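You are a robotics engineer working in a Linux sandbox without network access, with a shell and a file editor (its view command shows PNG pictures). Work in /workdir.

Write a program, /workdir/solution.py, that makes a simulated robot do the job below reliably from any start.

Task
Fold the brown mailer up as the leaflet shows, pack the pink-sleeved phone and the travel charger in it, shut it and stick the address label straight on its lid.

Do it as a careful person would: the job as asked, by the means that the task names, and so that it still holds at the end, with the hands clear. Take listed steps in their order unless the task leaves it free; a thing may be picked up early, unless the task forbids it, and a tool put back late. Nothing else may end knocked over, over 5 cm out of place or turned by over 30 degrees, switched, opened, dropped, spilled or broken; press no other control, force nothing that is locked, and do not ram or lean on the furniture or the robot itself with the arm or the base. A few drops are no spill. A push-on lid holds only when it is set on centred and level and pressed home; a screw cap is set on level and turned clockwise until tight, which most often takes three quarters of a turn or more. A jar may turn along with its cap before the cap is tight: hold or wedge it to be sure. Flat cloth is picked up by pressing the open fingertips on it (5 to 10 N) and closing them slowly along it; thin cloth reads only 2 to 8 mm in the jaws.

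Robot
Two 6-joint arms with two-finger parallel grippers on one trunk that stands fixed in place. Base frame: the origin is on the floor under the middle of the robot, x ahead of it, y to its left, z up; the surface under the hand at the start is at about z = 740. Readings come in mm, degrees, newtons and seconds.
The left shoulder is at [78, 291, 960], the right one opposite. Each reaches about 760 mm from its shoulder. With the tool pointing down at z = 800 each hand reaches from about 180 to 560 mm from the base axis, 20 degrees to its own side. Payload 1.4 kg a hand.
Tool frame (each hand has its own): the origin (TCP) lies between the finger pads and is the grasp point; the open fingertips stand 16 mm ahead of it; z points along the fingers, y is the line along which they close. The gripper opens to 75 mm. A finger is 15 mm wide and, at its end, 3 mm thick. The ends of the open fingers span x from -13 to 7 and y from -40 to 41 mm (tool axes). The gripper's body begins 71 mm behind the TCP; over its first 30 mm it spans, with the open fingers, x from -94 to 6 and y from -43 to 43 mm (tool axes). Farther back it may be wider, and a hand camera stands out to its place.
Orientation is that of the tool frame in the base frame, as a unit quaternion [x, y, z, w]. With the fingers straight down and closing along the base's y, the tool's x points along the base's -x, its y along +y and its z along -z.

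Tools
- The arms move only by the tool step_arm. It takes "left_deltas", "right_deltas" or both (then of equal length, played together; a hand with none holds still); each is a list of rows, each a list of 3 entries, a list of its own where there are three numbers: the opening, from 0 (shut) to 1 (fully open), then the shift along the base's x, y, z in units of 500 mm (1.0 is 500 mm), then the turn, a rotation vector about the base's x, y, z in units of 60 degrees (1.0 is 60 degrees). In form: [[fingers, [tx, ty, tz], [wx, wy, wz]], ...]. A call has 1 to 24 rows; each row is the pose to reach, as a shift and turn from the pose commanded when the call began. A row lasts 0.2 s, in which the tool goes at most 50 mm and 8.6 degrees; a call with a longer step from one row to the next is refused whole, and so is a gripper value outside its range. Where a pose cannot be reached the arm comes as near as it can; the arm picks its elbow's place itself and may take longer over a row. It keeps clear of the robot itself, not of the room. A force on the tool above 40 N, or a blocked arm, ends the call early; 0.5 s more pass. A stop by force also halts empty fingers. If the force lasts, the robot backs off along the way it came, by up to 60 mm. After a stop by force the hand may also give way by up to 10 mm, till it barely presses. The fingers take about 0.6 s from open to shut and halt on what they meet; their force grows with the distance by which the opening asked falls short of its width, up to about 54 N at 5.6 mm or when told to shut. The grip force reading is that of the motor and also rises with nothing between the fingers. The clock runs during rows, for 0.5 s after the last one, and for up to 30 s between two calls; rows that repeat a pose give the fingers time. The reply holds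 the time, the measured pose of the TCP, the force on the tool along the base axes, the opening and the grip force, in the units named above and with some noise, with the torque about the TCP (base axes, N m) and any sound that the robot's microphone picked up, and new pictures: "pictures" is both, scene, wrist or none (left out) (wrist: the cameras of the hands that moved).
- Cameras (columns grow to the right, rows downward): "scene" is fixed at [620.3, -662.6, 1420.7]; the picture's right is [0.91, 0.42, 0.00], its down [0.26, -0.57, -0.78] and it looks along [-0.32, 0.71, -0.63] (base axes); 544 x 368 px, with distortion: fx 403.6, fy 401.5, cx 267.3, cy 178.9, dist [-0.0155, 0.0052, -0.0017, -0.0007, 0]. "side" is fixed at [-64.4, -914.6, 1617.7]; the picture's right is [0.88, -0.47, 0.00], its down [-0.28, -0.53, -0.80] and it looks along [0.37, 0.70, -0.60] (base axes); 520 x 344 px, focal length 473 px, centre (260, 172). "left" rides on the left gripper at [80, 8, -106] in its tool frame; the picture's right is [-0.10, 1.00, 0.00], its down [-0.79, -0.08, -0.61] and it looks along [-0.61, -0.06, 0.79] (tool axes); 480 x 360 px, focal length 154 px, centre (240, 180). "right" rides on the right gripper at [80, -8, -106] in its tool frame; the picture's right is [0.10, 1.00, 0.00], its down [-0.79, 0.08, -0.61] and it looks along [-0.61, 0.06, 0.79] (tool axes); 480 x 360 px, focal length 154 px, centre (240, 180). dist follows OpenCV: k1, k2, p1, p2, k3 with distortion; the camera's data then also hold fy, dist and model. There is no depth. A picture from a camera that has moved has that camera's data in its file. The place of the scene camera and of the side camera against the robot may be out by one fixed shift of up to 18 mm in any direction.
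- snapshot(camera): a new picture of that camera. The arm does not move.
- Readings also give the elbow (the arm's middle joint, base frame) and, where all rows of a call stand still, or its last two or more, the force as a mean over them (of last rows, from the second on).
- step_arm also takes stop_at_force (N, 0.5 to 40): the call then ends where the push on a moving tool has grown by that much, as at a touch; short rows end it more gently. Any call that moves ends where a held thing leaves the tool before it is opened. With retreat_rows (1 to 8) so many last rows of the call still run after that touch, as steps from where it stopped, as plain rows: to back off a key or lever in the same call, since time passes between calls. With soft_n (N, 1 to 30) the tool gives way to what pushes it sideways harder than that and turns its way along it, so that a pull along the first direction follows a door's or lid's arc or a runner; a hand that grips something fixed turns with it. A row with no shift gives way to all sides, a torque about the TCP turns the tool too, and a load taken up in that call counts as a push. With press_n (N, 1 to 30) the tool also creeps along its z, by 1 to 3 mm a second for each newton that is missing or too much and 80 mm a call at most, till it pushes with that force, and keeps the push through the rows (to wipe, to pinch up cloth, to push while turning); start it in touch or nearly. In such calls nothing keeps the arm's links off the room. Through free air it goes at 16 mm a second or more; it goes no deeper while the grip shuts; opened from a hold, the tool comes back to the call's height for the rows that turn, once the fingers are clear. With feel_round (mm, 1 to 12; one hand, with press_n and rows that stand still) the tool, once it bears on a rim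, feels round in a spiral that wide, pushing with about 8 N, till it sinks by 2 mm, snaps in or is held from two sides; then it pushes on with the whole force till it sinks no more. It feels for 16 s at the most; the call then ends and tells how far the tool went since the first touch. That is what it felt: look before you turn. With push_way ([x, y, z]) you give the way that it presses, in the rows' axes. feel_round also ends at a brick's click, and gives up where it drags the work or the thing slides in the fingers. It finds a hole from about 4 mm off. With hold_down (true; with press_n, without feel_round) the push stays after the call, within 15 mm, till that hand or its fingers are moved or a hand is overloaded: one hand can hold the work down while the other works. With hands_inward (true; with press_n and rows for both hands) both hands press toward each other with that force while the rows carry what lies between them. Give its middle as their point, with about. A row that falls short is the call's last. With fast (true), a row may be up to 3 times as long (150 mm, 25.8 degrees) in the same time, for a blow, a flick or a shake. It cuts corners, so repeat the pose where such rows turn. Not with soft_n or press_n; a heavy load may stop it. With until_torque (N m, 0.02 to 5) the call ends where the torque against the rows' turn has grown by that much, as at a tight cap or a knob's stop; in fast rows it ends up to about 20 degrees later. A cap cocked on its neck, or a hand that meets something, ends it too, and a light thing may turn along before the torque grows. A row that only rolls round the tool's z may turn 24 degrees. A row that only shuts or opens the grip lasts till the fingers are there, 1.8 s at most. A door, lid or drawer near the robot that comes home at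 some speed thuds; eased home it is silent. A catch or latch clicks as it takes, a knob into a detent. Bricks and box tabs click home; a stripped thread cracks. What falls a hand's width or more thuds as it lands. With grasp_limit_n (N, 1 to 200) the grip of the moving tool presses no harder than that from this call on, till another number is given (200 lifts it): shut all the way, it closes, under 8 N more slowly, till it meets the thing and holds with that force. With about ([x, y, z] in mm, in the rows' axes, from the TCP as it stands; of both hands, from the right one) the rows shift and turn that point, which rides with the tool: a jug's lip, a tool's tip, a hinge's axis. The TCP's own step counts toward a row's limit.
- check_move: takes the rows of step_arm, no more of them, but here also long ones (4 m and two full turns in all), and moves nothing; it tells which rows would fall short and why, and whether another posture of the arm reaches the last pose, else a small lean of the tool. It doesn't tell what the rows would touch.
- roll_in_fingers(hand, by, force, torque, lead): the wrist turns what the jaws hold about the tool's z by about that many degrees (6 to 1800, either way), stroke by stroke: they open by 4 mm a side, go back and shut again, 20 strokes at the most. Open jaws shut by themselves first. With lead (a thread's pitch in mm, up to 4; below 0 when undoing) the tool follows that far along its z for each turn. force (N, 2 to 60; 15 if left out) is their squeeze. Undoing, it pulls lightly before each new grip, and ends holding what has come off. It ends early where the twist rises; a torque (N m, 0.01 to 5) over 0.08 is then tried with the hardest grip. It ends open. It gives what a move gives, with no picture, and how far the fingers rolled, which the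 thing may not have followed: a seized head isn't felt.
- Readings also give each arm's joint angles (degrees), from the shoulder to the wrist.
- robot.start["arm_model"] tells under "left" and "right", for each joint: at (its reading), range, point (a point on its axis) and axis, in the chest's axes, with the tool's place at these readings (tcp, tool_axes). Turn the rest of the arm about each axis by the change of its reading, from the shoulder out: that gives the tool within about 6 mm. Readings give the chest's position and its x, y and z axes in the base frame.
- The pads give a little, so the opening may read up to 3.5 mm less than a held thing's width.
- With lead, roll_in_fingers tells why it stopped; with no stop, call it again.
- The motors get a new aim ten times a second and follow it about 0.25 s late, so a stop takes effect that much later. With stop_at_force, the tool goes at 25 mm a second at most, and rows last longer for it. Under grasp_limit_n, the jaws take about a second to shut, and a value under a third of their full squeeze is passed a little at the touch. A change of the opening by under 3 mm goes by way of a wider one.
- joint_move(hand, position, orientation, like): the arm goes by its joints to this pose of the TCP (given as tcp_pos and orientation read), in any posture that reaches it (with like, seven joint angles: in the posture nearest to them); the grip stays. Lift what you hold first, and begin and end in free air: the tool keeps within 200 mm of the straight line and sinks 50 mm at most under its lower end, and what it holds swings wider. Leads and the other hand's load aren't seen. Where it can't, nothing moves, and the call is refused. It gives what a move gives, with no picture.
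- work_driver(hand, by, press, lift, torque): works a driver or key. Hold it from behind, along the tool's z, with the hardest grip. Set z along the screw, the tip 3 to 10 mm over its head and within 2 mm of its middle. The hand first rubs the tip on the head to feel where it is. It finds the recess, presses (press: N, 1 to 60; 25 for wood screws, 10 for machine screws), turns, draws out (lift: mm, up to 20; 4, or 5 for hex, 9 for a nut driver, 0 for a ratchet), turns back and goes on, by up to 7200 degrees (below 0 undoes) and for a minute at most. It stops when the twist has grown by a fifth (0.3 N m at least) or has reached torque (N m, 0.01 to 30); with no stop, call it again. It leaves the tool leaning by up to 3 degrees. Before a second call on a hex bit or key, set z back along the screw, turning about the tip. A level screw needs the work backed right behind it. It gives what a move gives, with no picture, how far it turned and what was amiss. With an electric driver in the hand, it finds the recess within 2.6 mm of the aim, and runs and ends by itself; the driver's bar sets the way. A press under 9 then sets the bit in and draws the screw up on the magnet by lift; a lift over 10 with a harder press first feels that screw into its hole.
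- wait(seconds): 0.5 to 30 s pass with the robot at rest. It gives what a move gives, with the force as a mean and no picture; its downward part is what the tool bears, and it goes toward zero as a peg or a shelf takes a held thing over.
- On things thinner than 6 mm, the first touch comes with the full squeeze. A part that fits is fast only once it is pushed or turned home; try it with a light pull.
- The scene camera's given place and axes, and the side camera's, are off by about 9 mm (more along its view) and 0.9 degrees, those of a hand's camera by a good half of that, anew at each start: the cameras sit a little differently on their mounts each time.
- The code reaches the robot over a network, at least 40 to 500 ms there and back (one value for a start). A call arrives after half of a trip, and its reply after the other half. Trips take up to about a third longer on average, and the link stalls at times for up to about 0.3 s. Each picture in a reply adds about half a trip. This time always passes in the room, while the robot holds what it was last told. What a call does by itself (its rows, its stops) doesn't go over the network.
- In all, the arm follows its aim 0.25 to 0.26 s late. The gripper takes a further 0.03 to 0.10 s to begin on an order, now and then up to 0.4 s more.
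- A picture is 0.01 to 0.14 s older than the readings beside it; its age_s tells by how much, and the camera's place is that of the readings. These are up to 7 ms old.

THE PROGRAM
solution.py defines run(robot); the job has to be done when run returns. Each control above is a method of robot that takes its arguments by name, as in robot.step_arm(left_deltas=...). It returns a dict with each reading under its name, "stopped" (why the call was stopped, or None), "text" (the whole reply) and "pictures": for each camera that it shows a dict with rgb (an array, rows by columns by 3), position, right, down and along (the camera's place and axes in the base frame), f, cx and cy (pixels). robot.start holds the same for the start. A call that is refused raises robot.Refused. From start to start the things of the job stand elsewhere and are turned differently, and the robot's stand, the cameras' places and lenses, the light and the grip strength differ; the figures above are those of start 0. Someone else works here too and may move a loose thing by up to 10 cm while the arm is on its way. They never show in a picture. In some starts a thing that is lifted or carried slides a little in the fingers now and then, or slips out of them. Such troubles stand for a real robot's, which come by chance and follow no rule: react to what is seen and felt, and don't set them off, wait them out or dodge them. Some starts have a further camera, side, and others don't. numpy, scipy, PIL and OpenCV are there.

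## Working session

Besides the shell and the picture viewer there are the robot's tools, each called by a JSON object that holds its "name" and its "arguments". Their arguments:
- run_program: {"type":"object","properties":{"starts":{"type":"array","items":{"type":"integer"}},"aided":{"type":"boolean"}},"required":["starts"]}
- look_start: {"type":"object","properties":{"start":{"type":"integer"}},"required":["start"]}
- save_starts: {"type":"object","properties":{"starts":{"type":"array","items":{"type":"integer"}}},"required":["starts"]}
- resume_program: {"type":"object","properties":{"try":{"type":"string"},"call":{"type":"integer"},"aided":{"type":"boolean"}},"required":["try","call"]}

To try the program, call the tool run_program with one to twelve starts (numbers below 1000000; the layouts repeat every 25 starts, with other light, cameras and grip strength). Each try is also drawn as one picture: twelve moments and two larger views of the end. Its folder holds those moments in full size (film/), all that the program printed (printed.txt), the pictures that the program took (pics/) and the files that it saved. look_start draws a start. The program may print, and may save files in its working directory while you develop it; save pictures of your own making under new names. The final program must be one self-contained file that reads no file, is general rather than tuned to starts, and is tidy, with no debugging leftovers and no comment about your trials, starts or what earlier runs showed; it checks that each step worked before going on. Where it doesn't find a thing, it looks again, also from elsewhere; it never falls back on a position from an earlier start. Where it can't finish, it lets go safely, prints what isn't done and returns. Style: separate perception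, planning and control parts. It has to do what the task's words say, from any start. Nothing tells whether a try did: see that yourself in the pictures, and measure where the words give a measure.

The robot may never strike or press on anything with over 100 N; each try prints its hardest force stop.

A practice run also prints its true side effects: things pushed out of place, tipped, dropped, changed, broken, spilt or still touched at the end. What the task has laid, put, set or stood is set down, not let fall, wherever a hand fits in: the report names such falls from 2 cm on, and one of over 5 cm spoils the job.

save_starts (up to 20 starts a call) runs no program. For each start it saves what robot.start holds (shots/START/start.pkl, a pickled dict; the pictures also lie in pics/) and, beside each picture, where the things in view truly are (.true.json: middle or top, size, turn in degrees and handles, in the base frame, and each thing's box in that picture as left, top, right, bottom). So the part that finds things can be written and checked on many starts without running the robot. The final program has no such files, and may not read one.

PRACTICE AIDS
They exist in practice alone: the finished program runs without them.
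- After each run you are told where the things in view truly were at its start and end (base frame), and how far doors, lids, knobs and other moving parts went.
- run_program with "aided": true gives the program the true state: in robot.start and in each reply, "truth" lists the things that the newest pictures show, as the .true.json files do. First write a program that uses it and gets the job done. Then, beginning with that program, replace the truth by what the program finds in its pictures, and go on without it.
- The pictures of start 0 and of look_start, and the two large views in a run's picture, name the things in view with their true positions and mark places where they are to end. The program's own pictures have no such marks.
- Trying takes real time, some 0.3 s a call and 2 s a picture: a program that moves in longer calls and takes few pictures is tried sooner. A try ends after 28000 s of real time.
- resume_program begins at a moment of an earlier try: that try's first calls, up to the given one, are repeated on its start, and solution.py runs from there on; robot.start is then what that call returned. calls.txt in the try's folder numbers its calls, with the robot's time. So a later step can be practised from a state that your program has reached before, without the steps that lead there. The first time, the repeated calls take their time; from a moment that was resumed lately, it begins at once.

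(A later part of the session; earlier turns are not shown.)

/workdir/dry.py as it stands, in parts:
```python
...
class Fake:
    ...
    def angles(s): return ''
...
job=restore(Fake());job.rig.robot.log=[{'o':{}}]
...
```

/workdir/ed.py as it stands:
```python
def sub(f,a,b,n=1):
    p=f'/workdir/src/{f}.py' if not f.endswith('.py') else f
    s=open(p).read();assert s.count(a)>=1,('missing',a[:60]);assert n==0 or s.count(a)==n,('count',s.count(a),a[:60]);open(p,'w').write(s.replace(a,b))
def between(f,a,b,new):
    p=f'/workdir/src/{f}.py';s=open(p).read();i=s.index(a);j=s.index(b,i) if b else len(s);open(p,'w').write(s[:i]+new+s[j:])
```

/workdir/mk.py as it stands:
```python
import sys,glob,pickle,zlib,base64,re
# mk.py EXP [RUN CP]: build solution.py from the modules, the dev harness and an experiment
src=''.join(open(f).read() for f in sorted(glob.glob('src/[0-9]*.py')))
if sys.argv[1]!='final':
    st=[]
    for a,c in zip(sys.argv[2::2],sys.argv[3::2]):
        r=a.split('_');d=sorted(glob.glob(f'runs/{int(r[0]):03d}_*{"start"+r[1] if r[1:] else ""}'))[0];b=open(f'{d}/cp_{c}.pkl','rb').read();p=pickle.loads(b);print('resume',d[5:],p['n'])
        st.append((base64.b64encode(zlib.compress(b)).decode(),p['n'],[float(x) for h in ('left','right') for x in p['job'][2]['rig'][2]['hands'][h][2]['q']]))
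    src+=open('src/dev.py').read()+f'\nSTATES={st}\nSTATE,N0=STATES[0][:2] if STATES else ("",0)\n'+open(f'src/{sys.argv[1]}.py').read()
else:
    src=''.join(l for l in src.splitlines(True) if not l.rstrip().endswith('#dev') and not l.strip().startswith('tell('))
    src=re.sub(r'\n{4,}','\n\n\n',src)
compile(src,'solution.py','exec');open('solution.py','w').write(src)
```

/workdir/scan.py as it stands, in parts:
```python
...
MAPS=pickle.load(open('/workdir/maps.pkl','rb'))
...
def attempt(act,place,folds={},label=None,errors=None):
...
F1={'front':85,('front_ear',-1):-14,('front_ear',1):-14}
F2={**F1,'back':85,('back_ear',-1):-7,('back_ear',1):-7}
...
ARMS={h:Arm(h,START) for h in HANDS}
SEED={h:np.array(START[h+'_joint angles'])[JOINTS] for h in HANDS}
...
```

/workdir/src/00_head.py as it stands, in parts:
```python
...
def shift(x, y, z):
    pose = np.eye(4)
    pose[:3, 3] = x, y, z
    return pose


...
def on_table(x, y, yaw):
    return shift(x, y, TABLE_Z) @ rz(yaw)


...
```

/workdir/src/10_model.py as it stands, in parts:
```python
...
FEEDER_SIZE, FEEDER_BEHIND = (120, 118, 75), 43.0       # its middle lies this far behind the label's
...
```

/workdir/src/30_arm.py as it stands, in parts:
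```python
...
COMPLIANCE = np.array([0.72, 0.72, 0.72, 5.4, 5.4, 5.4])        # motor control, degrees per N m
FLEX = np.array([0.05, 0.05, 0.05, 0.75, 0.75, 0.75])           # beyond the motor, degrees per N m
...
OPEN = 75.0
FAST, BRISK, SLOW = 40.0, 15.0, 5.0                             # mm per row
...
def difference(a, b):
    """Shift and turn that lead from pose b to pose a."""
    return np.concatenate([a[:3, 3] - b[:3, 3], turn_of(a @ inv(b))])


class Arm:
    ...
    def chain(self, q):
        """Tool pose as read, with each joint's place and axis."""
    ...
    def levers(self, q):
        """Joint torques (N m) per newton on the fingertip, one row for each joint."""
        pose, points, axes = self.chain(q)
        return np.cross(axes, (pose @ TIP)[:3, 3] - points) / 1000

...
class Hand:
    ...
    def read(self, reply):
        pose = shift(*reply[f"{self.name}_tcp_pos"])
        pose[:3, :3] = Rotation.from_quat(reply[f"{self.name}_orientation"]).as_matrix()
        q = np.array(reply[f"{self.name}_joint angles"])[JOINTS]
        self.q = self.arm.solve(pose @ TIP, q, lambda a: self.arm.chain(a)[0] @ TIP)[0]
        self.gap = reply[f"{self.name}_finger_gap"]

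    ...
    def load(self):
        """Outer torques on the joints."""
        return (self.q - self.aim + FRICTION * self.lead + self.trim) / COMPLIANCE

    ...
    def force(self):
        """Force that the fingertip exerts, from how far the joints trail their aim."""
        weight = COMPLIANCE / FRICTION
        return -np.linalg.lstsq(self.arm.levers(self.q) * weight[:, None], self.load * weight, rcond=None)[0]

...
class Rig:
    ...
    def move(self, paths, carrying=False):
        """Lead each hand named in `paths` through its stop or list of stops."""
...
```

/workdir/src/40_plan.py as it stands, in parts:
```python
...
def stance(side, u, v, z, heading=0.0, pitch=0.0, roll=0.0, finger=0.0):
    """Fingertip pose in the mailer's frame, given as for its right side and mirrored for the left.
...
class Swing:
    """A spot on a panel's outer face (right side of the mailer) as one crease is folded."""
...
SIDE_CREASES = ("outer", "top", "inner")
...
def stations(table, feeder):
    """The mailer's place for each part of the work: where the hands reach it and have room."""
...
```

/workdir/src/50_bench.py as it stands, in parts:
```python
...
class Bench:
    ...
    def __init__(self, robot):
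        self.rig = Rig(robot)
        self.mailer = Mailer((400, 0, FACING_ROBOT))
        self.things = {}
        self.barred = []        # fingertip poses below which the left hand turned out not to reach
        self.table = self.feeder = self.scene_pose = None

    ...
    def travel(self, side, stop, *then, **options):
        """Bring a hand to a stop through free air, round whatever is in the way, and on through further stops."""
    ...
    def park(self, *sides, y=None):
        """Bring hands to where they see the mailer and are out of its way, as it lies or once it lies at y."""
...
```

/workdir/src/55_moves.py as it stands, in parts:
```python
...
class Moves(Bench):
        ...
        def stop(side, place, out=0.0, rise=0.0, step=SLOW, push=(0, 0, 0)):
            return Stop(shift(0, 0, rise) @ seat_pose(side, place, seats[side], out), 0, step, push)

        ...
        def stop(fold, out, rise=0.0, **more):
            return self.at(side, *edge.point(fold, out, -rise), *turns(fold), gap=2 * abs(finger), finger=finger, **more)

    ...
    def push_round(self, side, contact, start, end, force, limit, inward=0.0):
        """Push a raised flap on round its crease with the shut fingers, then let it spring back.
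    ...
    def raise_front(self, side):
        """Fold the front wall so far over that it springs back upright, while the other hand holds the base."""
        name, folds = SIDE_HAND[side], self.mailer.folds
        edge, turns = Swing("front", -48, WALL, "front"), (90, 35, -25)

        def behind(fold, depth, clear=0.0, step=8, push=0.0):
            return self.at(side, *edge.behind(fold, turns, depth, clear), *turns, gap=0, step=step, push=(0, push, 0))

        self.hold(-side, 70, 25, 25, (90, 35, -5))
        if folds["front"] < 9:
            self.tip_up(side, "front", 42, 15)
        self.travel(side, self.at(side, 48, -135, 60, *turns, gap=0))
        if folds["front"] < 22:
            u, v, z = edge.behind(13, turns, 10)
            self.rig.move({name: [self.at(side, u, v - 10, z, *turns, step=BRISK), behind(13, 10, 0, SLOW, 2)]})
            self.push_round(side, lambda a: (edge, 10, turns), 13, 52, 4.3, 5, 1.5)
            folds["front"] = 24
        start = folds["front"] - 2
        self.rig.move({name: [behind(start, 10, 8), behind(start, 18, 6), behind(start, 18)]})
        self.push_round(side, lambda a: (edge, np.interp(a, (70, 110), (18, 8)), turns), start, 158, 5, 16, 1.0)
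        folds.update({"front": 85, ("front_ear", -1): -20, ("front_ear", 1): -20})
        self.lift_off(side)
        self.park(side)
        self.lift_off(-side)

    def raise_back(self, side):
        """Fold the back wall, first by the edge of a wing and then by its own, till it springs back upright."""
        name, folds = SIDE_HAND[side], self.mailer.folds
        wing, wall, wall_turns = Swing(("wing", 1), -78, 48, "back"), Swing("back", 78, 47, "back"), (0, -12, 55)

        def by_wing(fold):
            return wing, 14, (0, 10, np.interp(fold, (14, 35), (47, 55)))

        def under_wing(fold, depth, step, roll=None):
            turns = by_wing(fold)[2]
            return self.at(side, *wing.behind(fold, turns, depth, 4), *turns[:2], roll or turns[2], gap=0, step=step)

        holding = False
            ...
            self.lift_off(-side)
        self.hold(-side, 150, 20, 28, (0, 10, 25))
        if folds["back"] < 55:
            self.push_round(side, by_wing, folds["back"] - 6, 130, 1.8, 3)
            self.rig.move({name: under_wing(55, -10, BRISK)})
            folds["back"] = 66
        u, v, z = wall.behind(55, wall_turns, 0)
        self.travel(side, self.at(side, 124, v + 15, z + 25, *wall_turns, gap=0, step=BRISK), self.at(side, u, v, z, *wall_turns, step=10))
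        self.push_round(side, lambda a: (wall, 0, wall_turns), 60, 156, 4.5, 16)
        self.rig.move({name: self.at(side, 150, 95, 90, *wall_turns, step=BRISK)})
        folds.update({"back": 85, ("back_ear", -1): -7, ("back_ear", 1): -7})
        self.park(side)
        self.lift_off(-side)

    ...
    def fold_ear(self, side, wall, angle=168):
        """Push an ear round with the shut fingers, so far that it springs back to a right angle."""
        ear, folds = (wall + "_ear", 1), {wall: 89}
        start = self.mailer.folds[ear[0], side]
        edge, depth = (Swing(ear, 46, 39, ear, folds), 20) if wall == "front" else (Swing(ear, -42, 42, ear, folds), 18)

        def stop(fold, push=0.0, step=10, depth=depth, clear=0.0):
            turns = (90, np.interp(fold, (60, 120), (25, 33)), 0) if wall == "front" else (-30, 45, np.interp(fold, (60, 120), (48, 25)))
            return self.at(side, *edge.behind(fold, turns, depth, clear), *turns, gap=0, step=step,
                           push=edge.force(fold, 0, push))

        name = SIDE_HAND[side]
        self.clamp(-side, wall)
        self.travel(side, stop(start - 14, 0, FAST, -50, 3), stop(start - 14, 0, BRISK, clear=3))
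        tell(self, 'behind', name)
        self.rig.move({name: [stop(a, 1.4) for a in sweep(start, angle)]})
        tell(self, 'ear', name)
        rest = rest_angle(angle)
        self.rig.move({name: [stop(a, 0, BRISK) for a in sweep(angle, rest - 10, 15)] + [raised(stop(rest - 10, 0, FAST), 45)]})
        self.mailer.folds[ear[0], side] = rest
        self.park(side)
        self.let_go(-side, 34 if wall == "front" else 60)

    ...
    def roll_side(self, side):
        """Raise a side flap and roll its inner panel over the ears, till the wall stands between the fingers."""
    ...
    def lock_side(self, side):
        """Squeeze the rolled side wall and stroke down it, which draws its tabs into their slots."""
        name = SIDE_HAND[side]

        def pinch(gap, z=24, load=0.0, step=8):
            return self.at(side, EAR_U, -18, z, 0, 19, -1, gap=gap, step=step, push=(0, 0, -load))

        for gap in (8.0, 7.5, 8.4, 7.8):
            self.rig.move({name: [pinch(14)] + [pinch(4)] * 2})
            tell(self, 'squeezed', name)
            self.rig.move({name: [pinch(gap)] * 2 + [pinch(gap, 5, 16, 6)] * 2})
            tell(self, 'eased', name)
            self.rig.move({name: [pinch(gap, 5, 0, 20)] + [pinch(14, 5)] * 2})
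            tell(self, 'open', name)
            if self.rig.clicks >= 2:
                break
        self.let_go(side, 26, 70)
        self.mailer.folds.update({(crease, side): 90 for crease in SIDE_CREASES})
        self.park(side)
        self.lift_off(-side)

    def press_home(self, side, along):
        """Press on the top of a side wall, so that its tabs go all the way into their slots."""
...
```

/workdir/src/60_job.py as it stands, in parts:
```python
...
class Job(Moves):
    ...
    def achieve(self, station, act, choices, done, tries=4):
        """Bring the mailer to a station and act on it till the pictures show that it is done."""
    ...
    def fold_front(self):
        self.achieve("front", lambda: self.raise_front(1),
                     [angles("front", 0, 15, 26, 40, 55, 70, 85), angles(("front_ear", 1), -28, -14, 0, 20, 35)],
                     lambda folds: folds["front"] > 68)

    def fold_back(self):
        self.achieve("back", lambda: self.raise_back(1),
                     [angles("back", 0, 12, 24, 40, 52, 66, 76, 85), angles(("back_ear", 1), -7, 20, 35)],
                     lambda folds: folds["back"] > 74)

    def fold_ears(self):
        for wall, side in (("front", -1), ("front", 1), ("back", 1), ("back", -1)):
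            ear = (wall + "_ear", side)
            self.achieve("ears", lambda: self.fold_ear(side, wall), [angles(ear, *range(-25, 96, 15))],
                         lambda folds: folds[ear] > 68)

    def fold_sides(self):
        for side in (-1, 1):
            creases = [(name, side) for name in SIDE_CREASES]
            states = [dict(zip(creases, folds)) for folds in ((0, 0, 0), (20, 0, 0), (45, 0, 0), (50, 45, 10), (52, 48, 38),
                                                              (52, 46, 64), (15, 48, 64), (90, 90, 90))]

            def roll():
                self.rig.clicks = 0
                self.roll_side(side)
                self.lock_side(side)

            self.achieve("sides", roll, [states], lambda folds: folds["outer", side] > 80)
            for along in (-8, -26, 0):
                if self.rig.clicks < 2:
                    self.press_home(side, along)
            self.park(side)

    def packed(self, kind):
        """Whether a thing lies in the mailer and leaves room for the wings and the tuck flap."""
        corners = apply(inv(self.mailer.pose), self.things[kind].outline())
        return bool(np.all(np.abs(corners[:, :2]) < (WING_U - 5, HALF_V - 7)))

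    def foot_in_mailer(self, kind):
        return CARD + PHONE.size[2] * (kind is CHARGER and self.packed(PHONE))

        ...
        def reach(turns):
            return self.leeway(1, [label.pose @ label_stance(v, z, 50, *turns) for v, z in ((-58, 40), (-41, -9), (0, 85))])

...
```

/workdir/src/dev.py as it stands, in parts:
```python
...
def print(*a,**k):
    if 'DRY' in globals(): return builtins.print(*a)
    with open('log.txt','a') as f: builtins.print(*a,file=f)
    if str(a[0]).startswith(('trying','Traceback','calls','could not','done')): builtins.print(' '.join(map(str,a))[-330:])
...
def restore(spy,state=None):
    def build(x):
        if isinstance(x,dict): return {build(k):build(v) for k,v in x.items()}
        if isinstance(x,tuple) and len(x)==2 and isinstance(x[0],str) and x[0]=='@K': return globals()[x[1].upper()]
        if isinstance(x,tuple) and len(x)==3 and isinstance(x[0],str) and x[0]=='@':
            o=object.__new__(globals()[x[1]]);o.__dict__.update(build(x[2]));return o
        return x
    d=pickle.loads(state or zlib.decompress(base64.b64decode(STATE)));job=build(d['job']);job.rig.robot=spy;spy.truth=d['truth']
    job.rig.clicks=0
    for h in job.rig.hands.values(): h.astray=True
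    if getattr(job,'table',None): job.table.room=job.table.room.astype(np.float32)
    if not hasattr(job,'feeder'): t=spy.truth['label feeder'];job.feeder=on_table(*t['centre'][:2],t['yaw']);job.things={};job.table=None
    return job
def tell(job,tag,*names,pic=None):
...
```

```bash
cd /workdir && cat scan.py; cat t57.py | head -40
```

```text
# scan.py: kinematic scans of composite moves (exec it)
import sys,glob,pickle,numpy as np
G=globals()
for f in sorted(glob.glob('/workdir/src/[0-9]*.py')): exec(compile(open(f).read().replace("if router.lack > 3: print('   tight route', side, round(router.lack))","REC['lack']=max(REC['lack'],router.lack)"),f,'exec'))
np.set_printoptions(precision=0,suppress=True,linewidth=200)
tell=lambda *a,**k:None
START=pickle.load(open('/workdir/shots/2/start.pkl','rb'))
MAPS=pickle.load(open('/workdir/maps.pkl','rb'))
class FR:
    start=START
REC={}
def dmove(self,paths,**o):
    for name,s in paths.items():
        H=self[name];rows,end=H.rows([s] if isinstance(s,Stop) else s);A=np.array([a for a,_ in rows])
        m=np.minimum(A-H.arm.limits[0],H.arm.limits[1]-A);m[:,2]-=10
        if m.min()<REC['margin'][0]: REC['margin']=(m.min(),name[0]+str(m.min(0).argmin()),sys._getframe(1).f_code.co_name,sys._getframe(1).f_lineno)
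        O=self[HANDS[1-HANDS.index(name)]];oc,orr=balls(O.arm,O.plan,O.opening)
        for q,g in rows[::2]:
            c,r=balls(H.arm,q,g);fn=sys._getframe(1).f_code.co_name
            d=(ROBOT_STAND.distance(c)-r).min()
            if d<REC['stand'][0]: REC['stand']=(d,fn)
            if JOB.feeder is not None and fn not in('peel_label',):
                d=(block(JOB.feeder@shift(0,-6,0),FEEDER_SIZE[0],FEEDER_SIZE[1]+12,75).distance(c)-r).min()
                if d<REC['feeder'][0]: REC['feeder']=(d,fn)
        REC['rows']+=len(rows)
        H.goal,H.push,H.plan,H.lead=end;H.q=H.plan.copy();H.aim,H.opening=rows[-1];H.gap=H.opening
    REC['calls']+=1
Rig.move=dmove;Rig.settle=lambda *a,**k:None
def attempt(act,place,folds={},label=None,errors=None):
    global JOB
    REC.update(margin=(99,),stand=(99,),feeder=(99,),lack=0,rows=0,calls=0)
    JOB=job=Job(FR);job.mailer=Mailer(place,folds)
    for h in HANDS:
        H=job.rig[h]
        if errors is not None: H.arm.set_errors(errors[h]);H.forget_aim()
    if label is not None: job.note_feeder(Thing(LABEL,label))
    try:
        job.park(-1,1);REC.update(lack=0);act(job)
    except Trouble as e:
        import traceback;return 'FAIL '+' '.join(f'{f.name}:{f.lineno}' for f in traceback.extract_tb(e.__traceback__)[2:-2])+' '+str(e)[4:9]
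    f=lambda t:' '.join(f'{x:.0f}' if isinstance(x,float) else str(x) for x in t)
    return f"m[{f(REC['margin'])}] "+' '.join(f"{k}[{f(REC[k])}]" for k in('stand','feeder') if REC[k][0]<25)+(f" lack {REC['lack']:.0f}" if REC['lack']>3 else '')
F1={'front':85,('front_ear',-1):-14,('front_ear',1):-14}
F2={**F1,'back':85,('back_ear',-1):-7,('back_ear',1):-7}
F3={**F2,**{(w+'_ear',s):90 for w in('front','back') for s in(-1,1)}}
F4={**F3,'front':89,**{(c,s):90 for c in('outer','top','inner') for s in(-1,1)}}
F5={**F4,('wing',1):92,('wing',-1):92}
F6={**F5,'back':90,'lid':90,'tuck':90}
def ears(j):
    for w,s in (('front',-1),('front',1),('back',1),('back',-1)): j.fold_ear(s,w)
STEPS={'front':(lambda j:j.raise_front(-1),{}),'frontR':(lambda j:j.raise_front(1),{}),'back':(lambda j:j.raise_back(-1),F1),'backR':(lambda j:j.raise_back(1),F1),'ears':(ears,F2),
 'sideR':(lambda j:(j.roll_side(1),j.press_home(1,-8)),F3),'sideL':(lambda j:(j.roll_side(-1),j.press_home(-1,-8)),F3),
 'wings':(lambda j:(j.fold_wing(1),j.fold_wing(-1)),F4),'lid':(lambda j:(j.crank_tuck(1),j.shut_lid(-1)),F5)}
def scan(step,places,label=None):
    for p in places: print(step,p,attempt(STEPS[step][0],p,STEPS[step][1],label),flush=True)
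def record(act,folds,place=(380,0,-90)):
    "stops of a composite move in the mailer's frame, per hand"
    global JOB
    S={h:[] for h in HANDS};B=inv(on_table(*place));keep=Rig.move,Bench.travel,Bench.park,Moves.push_round
    def mv(self,paths,**o):
        f=sys._getframe(1)
        while f.f_code.co_name in('tr','pr','<genexpr>'): f=f.f_back
        for n,s in paths.items():
            H=self[n]
            for x in ([s] if isinstance(s,Stop) else s):
                S[n].append((B@x.pose,B[:3,:3]@np.array(x.push,float),x.gap if x.gap is not None else H.opening,f.f_code.co_name));H.goal=x.pose;H.opening=H.gap=S[n][-1][2]
    def tr(self,side,stop,*then,**o): mv(self.rig,{SIDE_HAND[side]:[stop,*then]})
    Rig.move,Bench.travel,Bench.park=mv,tr,lambda *a:None;pp=Hand.pose;Hand.pose=property(lambda s:s.goal)
    JOB=job=Job(FR);job.mailer=Mailer(place,folds)
    try: act(job)
    finally: Rig.move,Bench.travel,Bench.park,Moves.push_round=keep;Hand.pose=pp
    for h in HANDS:
        out=[]
        for s in S[h]:
            if not out or np.abs(difference(s[0],out[-1][0])/(18,18,18,7,7,7)).max()>1 or np.abs(s[1]-out[-1][1]).max()>3: out.append(s)
        S[h]=out
    return S
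ARMS={h:Arm(h,START) for h in HANDS}
SEED={h:np.array(START[h+'_joint angles'])[JOINTS] for h in HANDS}
def judge(S,place,feeder=None):
    B=on_table(*place);best=(99,'');st=99;fd=99
    for h in HANDS:
        A=ARMS[h];q=SEED[h]
        for P,F,g,fn in S[h]:
            q,miss=A.reach(B@P,q)
            if miss>1: return -9,h[0]+'x'+fn[:3],st,fd
            aim=q+(COMPLIANCE+FLEX)*(A.levers(q)@(B[:3,:3]@F));m=np.minimum(aim-A.limits[0],A.limits[1]-aim)
            if m.min()<best[0]: best=(m.min(),h[0]+str(m.argmin())+fn[:3])
            c,r=balls(A,q,g);st=min(st,(ROBOT_STAND.distance(c)-r).min())
            if feeder is not None: fd=min(fd,(feeder.distance(c)-r).min())
    return (*best,st,fd)
def table(S,xs,ys,yaws):
    for w in yaws:
        print('yaw',w,' y=',ys)
        for x in xs:
            R=[judge(S,(x,y,w)) for y in ys]
            print(f'  {x}',' '.join(f'{m:3.0f}{t:5}'+(f's{s:<3.0f}' if s<15 and m>-9 else '    ') for m,t,s,_ in R),flush=True)
# right hand to feeder clearance of each composite move at its station, on the 25 layouts
exec(open('scan.py').read())
src=open('dry.py').read();exec(src[src.index('LV='):src.index('HULL=')])
names=sys.argv[1].split(',');only=[int(a) for a in sys.argv[2:]] or range(25)
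A={'front':('front',lambda j:j.raise_front(1),{}),'back':('back',lambda j:j.raise_back(1),F1),'ears':('ears',ears,F2),'side':('sides',lambda j:(j.roll_side(1),j.press_home(1,-8)),F3)}
for n in names:
    st,act,folds=A[n];S=record(act,folds)['right']
    for k in only:
        e,room,b,th=MAPS[k];T=object.__new__(Table);T.edge,T.room=e,np.array(room,np.float32);F=on_table(*th['label'])@shift(0,FEEDER_BEHIND,0)
        P=stations(T,F)[st];B=on_table(*P);box=block(F,*FEEDER_SIZE);q=SEED['right'];res={}
        for i,(p,f,g,fn) in enumerate(S):
            q,miss=ARMS['right'].reach(B@p,q)
            for part,C in cloud(ARMS['right'],q,g).items():
                d=box.distance(C).min()
                if d<res.get(fn,(30,))[0]: res[fn]=(round(d),part,i,tuple(np.round(p[:3,3]).astype(int).tolist()))
        if res: print(n,k,np.round(F[:2,3]),np.round(P),res)
```

```bash
cd /workdir && cat > t65.py <<'EOF'
exec(open('scan.py').read())
A=ARMS['right'];wall=Swing("back",78,49,"back")
for turns in ((0,-12,55),(0,-12,35),(0,-20,35),(0,-26,30),(0,-20,25),(0,-30,20),(20,-20,35),(-20,-20,35),(20,-26,25),(-20,-26,25),(-30,-10,35)):
    s=str(turns).ljust(16)
    for x,y in ((388,-10),(378,50),(388,50),(388,110),(388,170)):
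        B=on_table(x,y,-100);P=B@stance(1,*wall.behind(152,turns,0),*turns);F=B[:3,:3]@wall.force(152,0,20)
        q,miss=A.reach(P,SEED['right']);aim=q+(COMPLIANCE+FLEX)*(A.levers(q)@F);m=np.minimum(aim-A.limits[0],A.limits[1]-aim)
        st=np.linalg.norm(difference(A.chain(aim)[0],A.chain(q)[0])[:3])
        s+=' | %s m%3.0f j%d s%3.0f'%('x' if miss>1 else ' ',m.min(),m.argmin(),st)
    print(s)
EOF
python3 t65.py
```

```text
(0, -12, 55)     |   m 46 j4 s109 |   m 46 j4 s119 |   m 46 j4 s121 |   m 47 j4 s137 |   m 49 j4 s155
(0, -12, 35)     |   m 50 j3 s105 |   m 54 j3 s116 |   m 52 j3 s117 |   m 52 j3 s130 |   m 50 j3 s143
(0, -20, 35)     |   m 43 j3 s 96 |   m 47 j3 s107 |   m 45 j3 s108 |   m 46 j3 s120 |   m 44 j3 s134
(0, -26, 30)     |   m 33 j3 s 88 |   m 36 j3 s 97 |   m 34 j3 s 98 |   m 34 j3 s110 |   m 30 j3 s123
(0, -20, 25)     |   m 34 j3 s 87 |   m 36 j3 s 96 |   m 34 j3 s 97 |   m 32 j3 s108 |   m 27 j3 s120
(0, -30, 20)     |   m 20 j3 s 77 |   m 21 j3 s 84 |   m 18 j3 s 85 |   m 13 j3 s 95 | x m 12 j3 s107
(20, -20, 35)    |   m 23 j3 s 78 |   m 26 j3 s 86 |   m 23 j3 s 87 |   m 20 j3 s 98 |   m  6 j3 s108
(-20, -20, 35)   |   m 57 j2 s120 |   m 56 j2 s133 |   m 59 j2 s134 |   m 51 j5 s149 |   m 44 j5 s164
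(20, -26, 25)    |   m 11 j3 s 70 |   m 10 j3 s 76 |   m  4 j3 s 77 | x m  8 j3 s 84 | x m 12 j3 s 95
(-20, -26, 25)   |   m 45 j3 s104 |   m 49 j3 s115 |   m 47 j3 s116 |   m 48 j3 s128 |   m 46 j3 s142
(-30, -10, 35)   |   m 41 j2 s151 |   m 42 j2 s164 |   m 45 j2 s165 |   m 42 j5 s179 |   m 36 j5 s192
```

```bash
cd /workdir && grep "^round 1[3-5]" runs/079_start16/log.txt | cut -c1-170; grep "^round 1[3-5]" runs/079_start13/log.txt | cut -c1-170 | head -6
```

```text
round 136/136 ff 6.2 lag -2 r[42. -23.7 38.6] e[1.4 -3. -5.1] F[0.9 2.9 -1.7] g0 | rfe=0 fw=132
round 142/148 ff 6.2 lag 3 r[42. -18.9 34.8] e[2. -8.3 -1.8] F[-0.9 5. -7.5] g0 | rfe=-7 fw=139 lfe=-7
round 148/154 ff 7.2 lag 4 r[41.7 -15.2 31.7] e[1.7 -9.2 -0.6] F[-1.5 6. -10.8] g0 | rfe=-22 fw=145 lfe=-21
round 151/158 ff 8.3 lag 4 r[41.2 -13.1 29.2] e[ 1. -10. 0.2] F[-1.7 6.5 -12.5] g0 | rfe=-32 fw=148 lfe=-31
round 154/158 ff 9.7 lag 2 r[41.4 -11.6 27.5] e[1.2 -8.4 -1.5] F[-1.2 6. -12.3] g0 | rfe=-43 fw=151 lfe=-43
round 157/158 ff 10.7 lag -1 r[41.5 -9.7 24.9] e[1.3 -6.6 -4.2] F[-0.4 5.2 -11. ] g0 | rfe=-58 fw=155 lfe=-58
round 131/130 ff 1.7 lag -3 r[124.1 -24.1 101.9] e[1.1 -2. -1.8] F[-0.3 -0.8 -0.4] g0 | 381,38,742 -100 t1 rwt=2 rbe=6
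round 132/110 ff 7.5 lag -18 r[79.6 29.2 40.1] e[ 1.6 -16.4 -7.4] F[1.5 -4.1 -0.1] g0 | 381,39,742 -100 t0 rlw=-2 rbe=1 bw=129 low=-0
round 141/144 ff 6.0 lag 3 r[79. 22.9 36.2] e[1. 1.2 2.6] F[-1.1 -3.7 -5.7] g0 | 381,39,741 -100 t0 rbe=-3 bw=138 lbe=-4
round 143/153 ff 6.4 lag 8 r[78.3 22.3 34.6] e[0.3 5.2 6.8] F[-1.6 -3.7 -7.5] g0 | rbe=-6 bw=140 lbe=-7
round 144/155 ff 8.0 lag 9 r[78.3 21.7 33.9] e[0.3 5.5 7.5] F[-1.5 -4.4 -9.3] g0 | rbe=-10 bw=141 lbe=-10
round 146/156 ff 10.2 lag 8 r[77.8 20.3 32.9] e[-0.2 4.5 7.2] F[-1.3 -5. -11.3] g0 | rbe=-15 bw=144 lbe=-14
round 148/156 ff 12.8 lag 7 r[78. 18.8 32.2] e[0. 3. 6.5] F[-0.8 -6.3 -13.6] g0 | rbe=-21 bw=146 lbe=-20
round 150/156 ff 15.3 lag 5 r[78.7 16.4 31. ] e[0.7 0.6 5.4] F[-1.1 -6.8 -15.7] g0 | rbe=-26 lbe=-25
round 150/156 ff 16.0 lag 5 r[78.6 16.3 31.1] e[0.6 0.5 5.5] F[-1. -7.2 -16.3] g0 | 
round 139/140 ff 7.8 lag -2 r[45.3 -23. 33.7] e[5. -5.7 -7.9] F[0.1 4.9 -4.7] g0 | fw=135 rfe=-1
round 145/151 ff 8.0 lag 2 r[45. -19.4 30.5] e[ 5. -11.2 -4.1] F[-2.3 7.2 -10.7] g0 | lfe=-11 fw=141 rfe=-12
round 151/157 ff 9.2 lag 1 r[44.4 -15.5 26.4] e[ 4.3 -11.7 -3.5] F[-2.6 7.5 -12.6] g0 | 409,86,741 -81 t0 lfe=-28 fw=148 rfe=-29
round 154/158 ff 10.6 lag 0 r[43.8 -14.1 24.9] e[ 3.7 -11. -4.1] F[-2. 7.2 -13. ] g0 | lfe=-42 fw=151 rfe=-42
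round 158/158 ff 11.6 lag -3 r[43.9 -12.4 22.1] e[3.7 -9.3 -6.9] F[-0.7 5.9 -11.5] g0 | lfe=-57 fw=155 rfe=-57
round 131/130 ff 1.7 lag -2 r[124.7 -23.8 101.9] e[1.7 -1.7 -1.8] F[-0.8 -1.2 -1.5] g0 | lwt=2 rbe=6
```

```bash
cd /workdir && cat > t66.py <<'EOF'
import sys,glob,pickle,numpy as np
# last known true angles and places at the end of each try
for d in sorted(glob.glob(f'runs/{int(sys.argv[1]):03d}_start*')):
    try: L=pickle.load(open(d+'/log.pkl','rb'))
    except Exception: print(d,'no log');continue
    T={};P={}
    for e in L:
        for t in e['o'].get('truth') or []: T[t['name']]=t
    g=lambda n:T.get('brown mailer '+n,{}).get('now',0)
    print(d[14:].ljust(4),'f%.0f b%.0f lid%.0f t%.0f'%tuple(map(g,('front wall','back wall','lid','tuck flap'))),*[s[0]+' '+' '.join('%.0f'%g(s+' '+n) for n in ('outer wall','wall top','inner wall','front ear','back ear','lid wing')) for s in('left','right')],'t=%.0f'%L[-1]['o'].get('t',0),len(L))
EOF
python3 t66.py 79
```

```text
0    f89 b91 lid91 t88 l 90 80 99 90 90 90 r 90 80 99 90 90 91 t=0 552
11   f88 b89 lid-1 t-0 l 90 86 94 90 90 -1 r 89 49 114 89 89 -0 t=0 555
13   f89 b91 lid91 t88 l 90 80 100 90 90 92 r 90 82 98 90 90 92 t=0 445
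16   f89 b91 lid91 t88 l 90 80 99 90 90 92 r 90 82 97 90 90 92 t=0 551
2    f88 b91 lid91 t88 l 90 81 98 90 90 92 r 90 80 99 90 90 92 t=0 432
20   f88 b91 lid91 t88 l 90 82 98 90 90 90 r 90 84 96 90 90 91 t=0 456
21   f89 b91 lid91 t88 l 90 80 99 90 90 92 r 90 80 99 90 90 92 t=0 461
22   f88 b91 lid91 t88 l 90 80 99 90 90 91 r 90 80 99 90 90 91 t=0 503
23   f86 b84 lid-0 t0 l 52 27 75 89 89 0 r 0 0 0 88 90 -2 t=0 472
24   f82 b82 lid-0 t0 l 52 42 69 88 88 0 r 1 0 0 87 89 -0 t=0 509
5    f89 b91 lid91 t88 l 90 79 100 90 90 92 r 90 80 100 90 90 91 t=0 504
8    f88 b91 lid91 t88 l 90 80 99 90 90 93 r 90 80 99 90 90 93 t=0 468
```

```bash
cd /workdir && rm -rf src_bak8 && cp -r src src_bak8 && python3 - <<'EOF'
from ed import *
sub('30_arm','''        self.gap = reply[f"{self.name}_finger_gap"]''','''        self.gap, self.grip = reply[f"{self.name}_finger_gap"], reply[f"{self.name}_grip_force"]''')
between('55_moves','        for gap in (8.0, 7.5, 8.4, 7.8):','            self.rig.move({name: [pinch(gap, 5, 0, 20)]','''        for gap in (8.0, 7.5, 8.3, 7.2):
            self.rig.move({name: [pinch(14)] + [pinch(opening) for opening in (4, 14, gap) for _ in range(2)]})
            tell(self, 'squeezed', name)
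            if self.rig[name].grip < 30:
                self.rig.move({name: [pinch(gap, 5, 16, 6)] * 2})
            tell(self, 'eased', name)
''')
sub('55_moves','''        """Squeeze the rolled side wall and stroke down it, which draws its tabs into their slots."""''','''        """Squeeze the rolled side wall, then stroke down it with a light grip, which draws its tabs into their slots."""''')
sub('55_moves','''        wing, wall, wall_turns = Swing(("wing", 1), -78, 48, "back"), Swing("back", 78, 47, "back"), (0, -12, 55)
''','''        wing, wall, wall_turns = Swing(("wing", 1), -78, 48, "back"), Swing("back", 78, 49, "back"), (0, -12, 55)

        def by_wall(fold):
            return wall, 0, [np.interp(fold, (112, 138), ends) for ends in zip(wall_turns, (8, -25, 32))]
''')
sub('55_moves','self.push_round(side, lambda a: (wall, 0, wall_turns), 60, 156, 4.5, 16)','self.push_round(side, by_wall, 60, 158, 4.5, 19)')
sub('55_moves','''("back_ear", -1): -7, ("back_ear", 1): -7})''','''("back_ear", -1): -15, ("back_ear", 1): -15})''')
sub('55_moves','start, 158, 5, 16, 1.0)','start, 161, 5, 16, 1.0)')
sub('55_moves','''folds.update({"front": 85, ("front_ear", -1): -20, ("front_ear", 1): -20})''','''folds.update({"front": 86, ("front_ear", -1): -28, ("front_ear", 1): -28})''')
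sub('60_job','angles(("back_ear", 1), -7, 20, 35)','angles(("back_ear", 1), -22, -8, 20, 35)')
sub('60_job','''            self.achieve("sides", roll, [states], lambda folds: folds["outer", side] > 80)
            for along in (-8, -26, 0):
                if self.rig.clicks < 2:
                    self.press_home(side, along)
            self.park(side)
''','''            if side in self.locked:
                continue
            self.achieve("sides", roll, [states], lambda folds: folds["outer", side] > 80, tries=2)
            for along in (-8, -26, 0):
                self.press_home(side, along)
                if self.rig.clicks >= 2:
                    break
            self.locked.add(side)
            self.park(side)
''')
sub('50_bench','''        self.table = self.feeder = self.scene_pose = None''','''        self.locked = set()     # sides whose walls are pressed home
        self.table = self.feeder = self.scene_pose = None''')
sub('dev','    job.rig.clicks=0\n','    job.rig.clicks=0;job.locked=set()\n')
EOF
grep -n "grip" dry.py | head; grep -n "def read_mailer" -A42 src/20_see.py
```

```text
274:def read_mailer(views, mailer, choices):
275-    """Fit of the mailer near where it is thought to be, with the best of each list of folds."""
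276-    for _ in range(3):
277-        slack = {name: 5 for name, angle in mailer.folds.items() if angle and name[0] not in ("top", "inner")}
278-        fit = Fit(views, mailer, (12, 12, 5), slack)
279-        mailer = Mailer(fit.model.place, mailer.folds)
280-        read = fit.model
281-        for folds in choices:
282-            read = read_fold(views, read, [{}] + folds)
283-        changes = {name: angle for name, angle in read.folds.items() if abs(angle - fit.model.folds[name]) > 9}
284-        if not changes:
285-            break
286-        mailer = mailer.copy(changes)
287-    return fit
288-
289-
290-def cells(points):
291-    """Row and column of points on the table's grid."""
292-    return np.clip(np.round((np.asarray(points)[..., :2] - GRID[0, 0]) / CELL).astype(int), 0, np.array(GRID.shape[:2]) - 1)
293-
294-
295-def paint(polygons, mask=None, origin=GRID[0, 0]):
296-    mask = np.zeros(GRID.shape[:2], np.float32) if mask is None else mask
297-    for polygon in polygons:
298-        cv2.fillPoly(mask, [np.round((polygon[:, 1::-1] - origin[::-1]) / CELL * 16).astype(np.int32)], 1, shift=4)
299-    return mask
300-
301-
302-def stencil(polygons, yaw, ring=0):
303-    """Weights that average over these polygons, turned by yaw, less the average over a ring of cells round them."""
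304-    half = int(np.linalg.norm(np.vstack(polygons), axis=1).max() / CELL) + ring + 2
305-    mask = paint([apply(rz(yaw), p) for p in polygons], np.zeros((2 * half + 1,) * 2, np.float32), np.full(2, -half * CELL))
306-    if not ring:
307-        return mask / mask.sum()
308-    around = cv2.dilate(mask, cv2.getStructuringElement(cv2.MORPH_ELLIPSE, (2 * ring + 1,) * 2)) - mask
309-    return mask / mask.sum() - around / around.sum()
310-
311-
312-def match(layers, yaws, allowed=True):
313-    """The place (x, y, yaw) at which the layers' stencils cover most of their images, and that score.
314-
315-    A layer is (image on the table's grid, polygons, width of the ring round them).
316-    """
```

```bash
cd /workdir && python3 - <<'EOF'
from ed import *
between('60_job','    def fold_sides(self):','    def packed(self, kind):','''    def fold_sides(self):
        for side in (-1, 1):
            if side not in self.locked:
                self.fold_side(side)
                self.locked.add(side)

    def fold_side(self, side):
        """Roll a side wall over the ears; both of its tabs click as they go home."""
        def roll():
            self.rig.clicks = 0
            self.roll_side(side)
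            self.lock_side(side)

        creases = [(name, side) for name in SIDE_CREASES]
        states = [dict(zip(creases, folds)) for folds in ((0, 0, 0), (20, 0, 0), (45, 0, 0), (50, 45, 10), (52, 48, 38),
                                                          (52, 46, 64), (15, 48, 64), (90, 90, 90))]
        self.achieve("sides", roll, [states], lambda folds: folds["outer", side] > 80, tries=2)
        for along in (-8, -26, 0):
            self.press_home(side, along)
            if self.rig.clicks >= 2:
                break
        self.park(side)

''')
sub('55_moves','''("front_ear", -1): -28, ("front_ear", 1): -28})''','''("front_ear", -1): -30, ("front_ear", 1): -30})''')
sub('60_job','''                     [angles("front", 0, 15, 26, 40, 55, 70, 85), angles(("front_ear", 1), -28, -14, 0, 20, 35)],''','''                     [angles("front", 0, 15, 26, 40, 55, 70, 85), angles(("front_ear", 1), -42, -28, -14, 0, 20, 35),
                      angles(("front_ear", -1), -42, -28, -14, 0)],''')
sub('60_job','''angles(("back_ear", 1), -22, -8, 20, 35)],''','''angles(("back_ear", 1), -28, -14, 0, 20, 35),
                      angles(("back_ear", -1), -28, -14, 0)],''')
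sub('60_job','range(-25, 96, 15)','range(-40, 96, 15)')
EOF
cat > t67.py <<'EOF'
exec(open('scan.py').read())
F={'front':86,('front_ear',-1):-42,('front_ear',1):-42,'back':85,('back_ear',-1):-28,('back_ear',1):-28}
for k in (0,5,8,11,20,22,3):
    e,room,b,th=MAPS[k];T=object.__new__(Table);T.edge,T.room=e,np.array(room,np.float32);Fd=on_table(*th['label'])@shift(0,FEEDER_BEHIND,0)
    P=stations(T,Fd)
    print(k,np.round(P['ears']),attempt(ears,P['ears'],F,th['label']),'|| old',attempt(ears,P['ears'],F2,th['label']))
    print('   back',np.round(P['back']),attempt(lambda j:j.raise_back(1),P['back'],{**F1,('front_ear',1):-36,('front_ear',-1):-36},th['label']))
EOF
python3 t67.py
```

```text
Traceback (most recent call last):
  File "/workdir/t67.py", line 6, in <module>
    print(k,np.round(P['ears']),attempt(ears,P['ears'],F,th['label']),'|| old',attempt(ears,P['ears'],F2,th['label']))
                                ~~~~~~~^^^^^^^^^^^^^^^^^^^^^^^^^^^^^^
  File "<string>", line 38, in attempt
  File "/workdir/src/50_bench.py", line 57, in park
    self.travel(side, Stop(pose))
    ~~~~~~~~~~~^^^^^^^^^^^^^^^^^^
  File "/workdir/src/50_bench.py", line 32, in travel
    self.rig.anchor(SIDE_HAND[side])
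    ~~~~~~~~~~~~~~~^^^^^^^^^^^^^^^^^
  File "/workdir/src/30_arm.py", line 287, in anchor
    with suppress(self.robot.Refused):
                  ^^^^^^^^^^^^^^^^^^
AttributeError: type object 'FR' has no attribute 'Refused'
```

```bash
cd /workdir && python3 - <<'EOF'
s=open('scan.py').read()
s=s.replace("Rig.move=dmove;","Rig.anchor=lambda self,n:setattr(self[n],'astray',False)\nRig.move=dmove;")
open('scan.py','w').write(s)
EOF
python3 t67.py; python3 t57.py back,ears 2>&1 | tail -30
```

```text
0 [400.  42. -90.] m[3 l2 travel 36]  || old m[12 l2 travel 36] 
   back [ 388.   42. -100.] m[15 l3 travel 36] 
5 [400.  57. -89.] m[2 l2 travel 36]  || old m[10 l2 travel 36] 
   back [ 388.  110. -100.] m[11 l3 travel 36] 
8 [400.  33. -90.] m[3 l2 travel 36]  || old m[12 l2 travel 36] 
   back [ 388.   33. -100.] m[15 l3 travel 36] feeder[19 travel]
11 [396. 117. -81.] m[-4 l2 travel 36] stand[24 travel] feeder[20 fold_ear] || old m[3 l2 fold_ear 264] feeder[20 fold_ear]
   back [ 388.  170. -100.] m[12 l3 travel 36] feeder[25 travel]
20 [400. -10. -90.] m[3 l2 travel 36]  || old m[13 r2 travel 36] 
   back [ 388.  -10. -100.] m[13 l3 travel 36] 
22 [400.  10. -90.] m[2 l2 travel 36]  || old m[13 l2 travel 36] 
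   back [ 378.   10. -100.] m[13 l3 travel 36] 
3 [400.  29. -90.] m[3 l2 travel 36]  || old m[12 l2 travel 36] 
   back [ 388.   29. -100.] m[15 l3 travel 36] 
back 5 [ 477. -270.] [ 388.  110. -100.] {'crank': (30, 'j6', 6, (146, 76, 14)), 'raise_back': (28, 'body', 21, (154, 189, 39))}
back 8 [ 510. -335.] [ 388.   33. -100.] {'raise_back': (21, 'body', 22, (130, 192, 18)), 'push_round': (29, 'body', 23, (126, 183, 49))}
ears 7 [ 286. -271.] [400.  57. -89.] {'fold_ear': (27, 'cam', 6, (117, -83, 30))}
ears 11 [ 476. -211.] [396. 117. -81.] {'fold_ear': (28, 'cam', 9, (99, -18, 28))}
ears 15 [ 401. -292.] [400.  45. -90.] {'fold_ear': (22, 'cam', 13, (107, -22, 28))}
ears 17 [ 373. -281.] [400.  45. -90.] {'fold_ear': (23, 'cam', 13, (107, -22, 28))}
```

```bash
cd /workdir && python3 - <<'EOF'
from ed import *
sub('55_moves','''        self.travel(side, stop(start - 14, 0, FAST, -50, 3), stop(start - 14, 0, BRISK, clear=3))
''','''        first = max(start - 14, -48)
        self.travel(side, stop(first, 0, FAST, -50, 3), stop(first, 0, BRISK, clear=3))
''')
EOF
python3 t67.py; python3 mk.py x38 79_8 1 && python3 dry.py 2>&1 | tail -15; python3 mk.py x31
```

```text
0 [400.  42. -90.] m[3 l2 travel 36]  || old m[12 l2 travel 36] 
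   back [ 388.   42. -100.] m[15 l3 travel 36] 
5 [400.  57. -89.] m[2 l2 travel 36]  || old m[10 l2 travel 36] 
   back [ 388.  110. -100.] m[11 l3 travel 36] 
8 [400.  33. -90.] m[3 l2 travel 36]  || old m[12 l2 travel 36] 
   back [ 388.   33. -100.] m[15 l3 travel 36] feeder[19 travel]
11 [396. 117. -81.] m[-4 l2 travel 36] stand[24 travel] feeder[20 fold_ear] || old m[3 l2 fold_ear 265] feeder[20 fold_ear]
   back [ 388.  170. -100.] m[12 l3 travel 36] feeder[25 travel]
20 [400. -10. -90.] m[3 l2 travel 36]  || old m[13 r2 travel 36] 
   back [ 388.  -10. -100.] m[13 l3 travel 36] 
22 [400.  10. -90.] m[2 l2 travel 36]  || old m[13 l2 travel 36] 
   back [ 378.   10. -100.] m[13 l3 travel 36] 
3 [400.  29. -90.] m[3 l2 travel 36]  || old m[12 l2 travel 36] 
   back [ 388.   29. -100.] m[15 l3 travel 36] 
resume 079_start8 133
Traceback (most recent call last):
  File "/workdir/dry.py", line 79, in <module>
    try: experiment(job,job.rig.robot);print('dry ok')
         ~~~~~~~~~~^^^^^^^^^^^^^^^^^^^
  File "solution.py", line 2420, in experiment
    job.lock_side(-1);job.press_home(-1,12);job.press_home(1,-24)
    ~~~~~~~~~~~~~^^^^
  File "solution.py", line 1820, in lock_side
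    if self.rig[name].grip < 30:
       ^^^^^^^^^^^^^^^^^^^
AttributeError: 'Hand' object has no attribute 'grip'
```

```bash
cd /workdir && python3 - <<'EOF'
from ed import *
sub('dev','    for h in job.rig.hands.values(): h.astray=True','    for h in job.rig.hands.values(): h.astray=True;h.grip=0')
EOF
cat > t67.py <<'EOF'
exec(open('scan.py').read())
for k in (0,11,20):
    e,room,b,th=MAPS[k];T=object.__new__(Table);T.edge,T.room=e,np.array(room,np.float32);Fd=on_table(*th['label'])@shift(0,FEEDER_BEHIND,0)
    P=stations(T,Fd)
    for f,b in ((-42,-7),(-20,-15),(-20,-28)):
        F={'front':86,('front_ear',-1):f,('front_ear',1):f,'back':85,('back_ear',-1):b,('back_ear',1):b}
        print(k,f,b,np.round(P['ears']),attempt(ears,P['ears'],F,th['label']))
print(ARMS['left'].limits)
EOF
python3 t67.py; python3 mk.py x38 79_8 1 && python3 dry.py 2>&1 | tail -15
```

```text
0 -42 -7 [400.  42. -90.] m[12 l2 travel 36] 
0 -20 -15 [400.  42. -90.] m[13 l2 fold_ear 265] 
0 -20 -28 [400.  42. -90.] m[3 l2 travel 36] 
11 -42 -7 [396. 117. -81.] m[3 l2 fold_ear 265] feeder[20 fold_ear]
11 -20 -15 [396. 117. -81.] m[3 l2 fold_ear 265] feeder[20 fold_ear]
11 -20 -28 [396. 117. -81.] m[-4 l2 travel 36] stand[24 travel] feeder[20 fold_ear]
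20 -42 -7 [400. -10. -90.] m[13 r2 travel 36] 
20 -20 -15 [400. -10. -90.] m[13 l3 travel 36] 
20 -20 -28 [400. -10. -90.] m[3 l2 travel 36] 
[[-148.  -88.    2.  -88.    2. -118.]
 [ 173.  118.  175.   88.  178.  118.]]
resume 079_start8 133
dry ok
```

```bash
cd /workdir && python3 - <<'EOF'
from ed import *
sub('55_moves','first = max(start - 14, -48)','first = max(start - 14, -48 if wall == "front" else -36)')
EOF
python3 t67.py | grep -- "-28"; python3 mk.py x31
```

```text
0 -20 -28 [400.  42. -90.] m[13 l2 fold_ear 265] 
11 -20 -28 [396. 117. -81.] m[-4 l2 travel 36] stand[21 travel] feeder[20 fold_ear]
20 -20 -28 [400. -10. -90.] m[13 l3 travel 36] 
```

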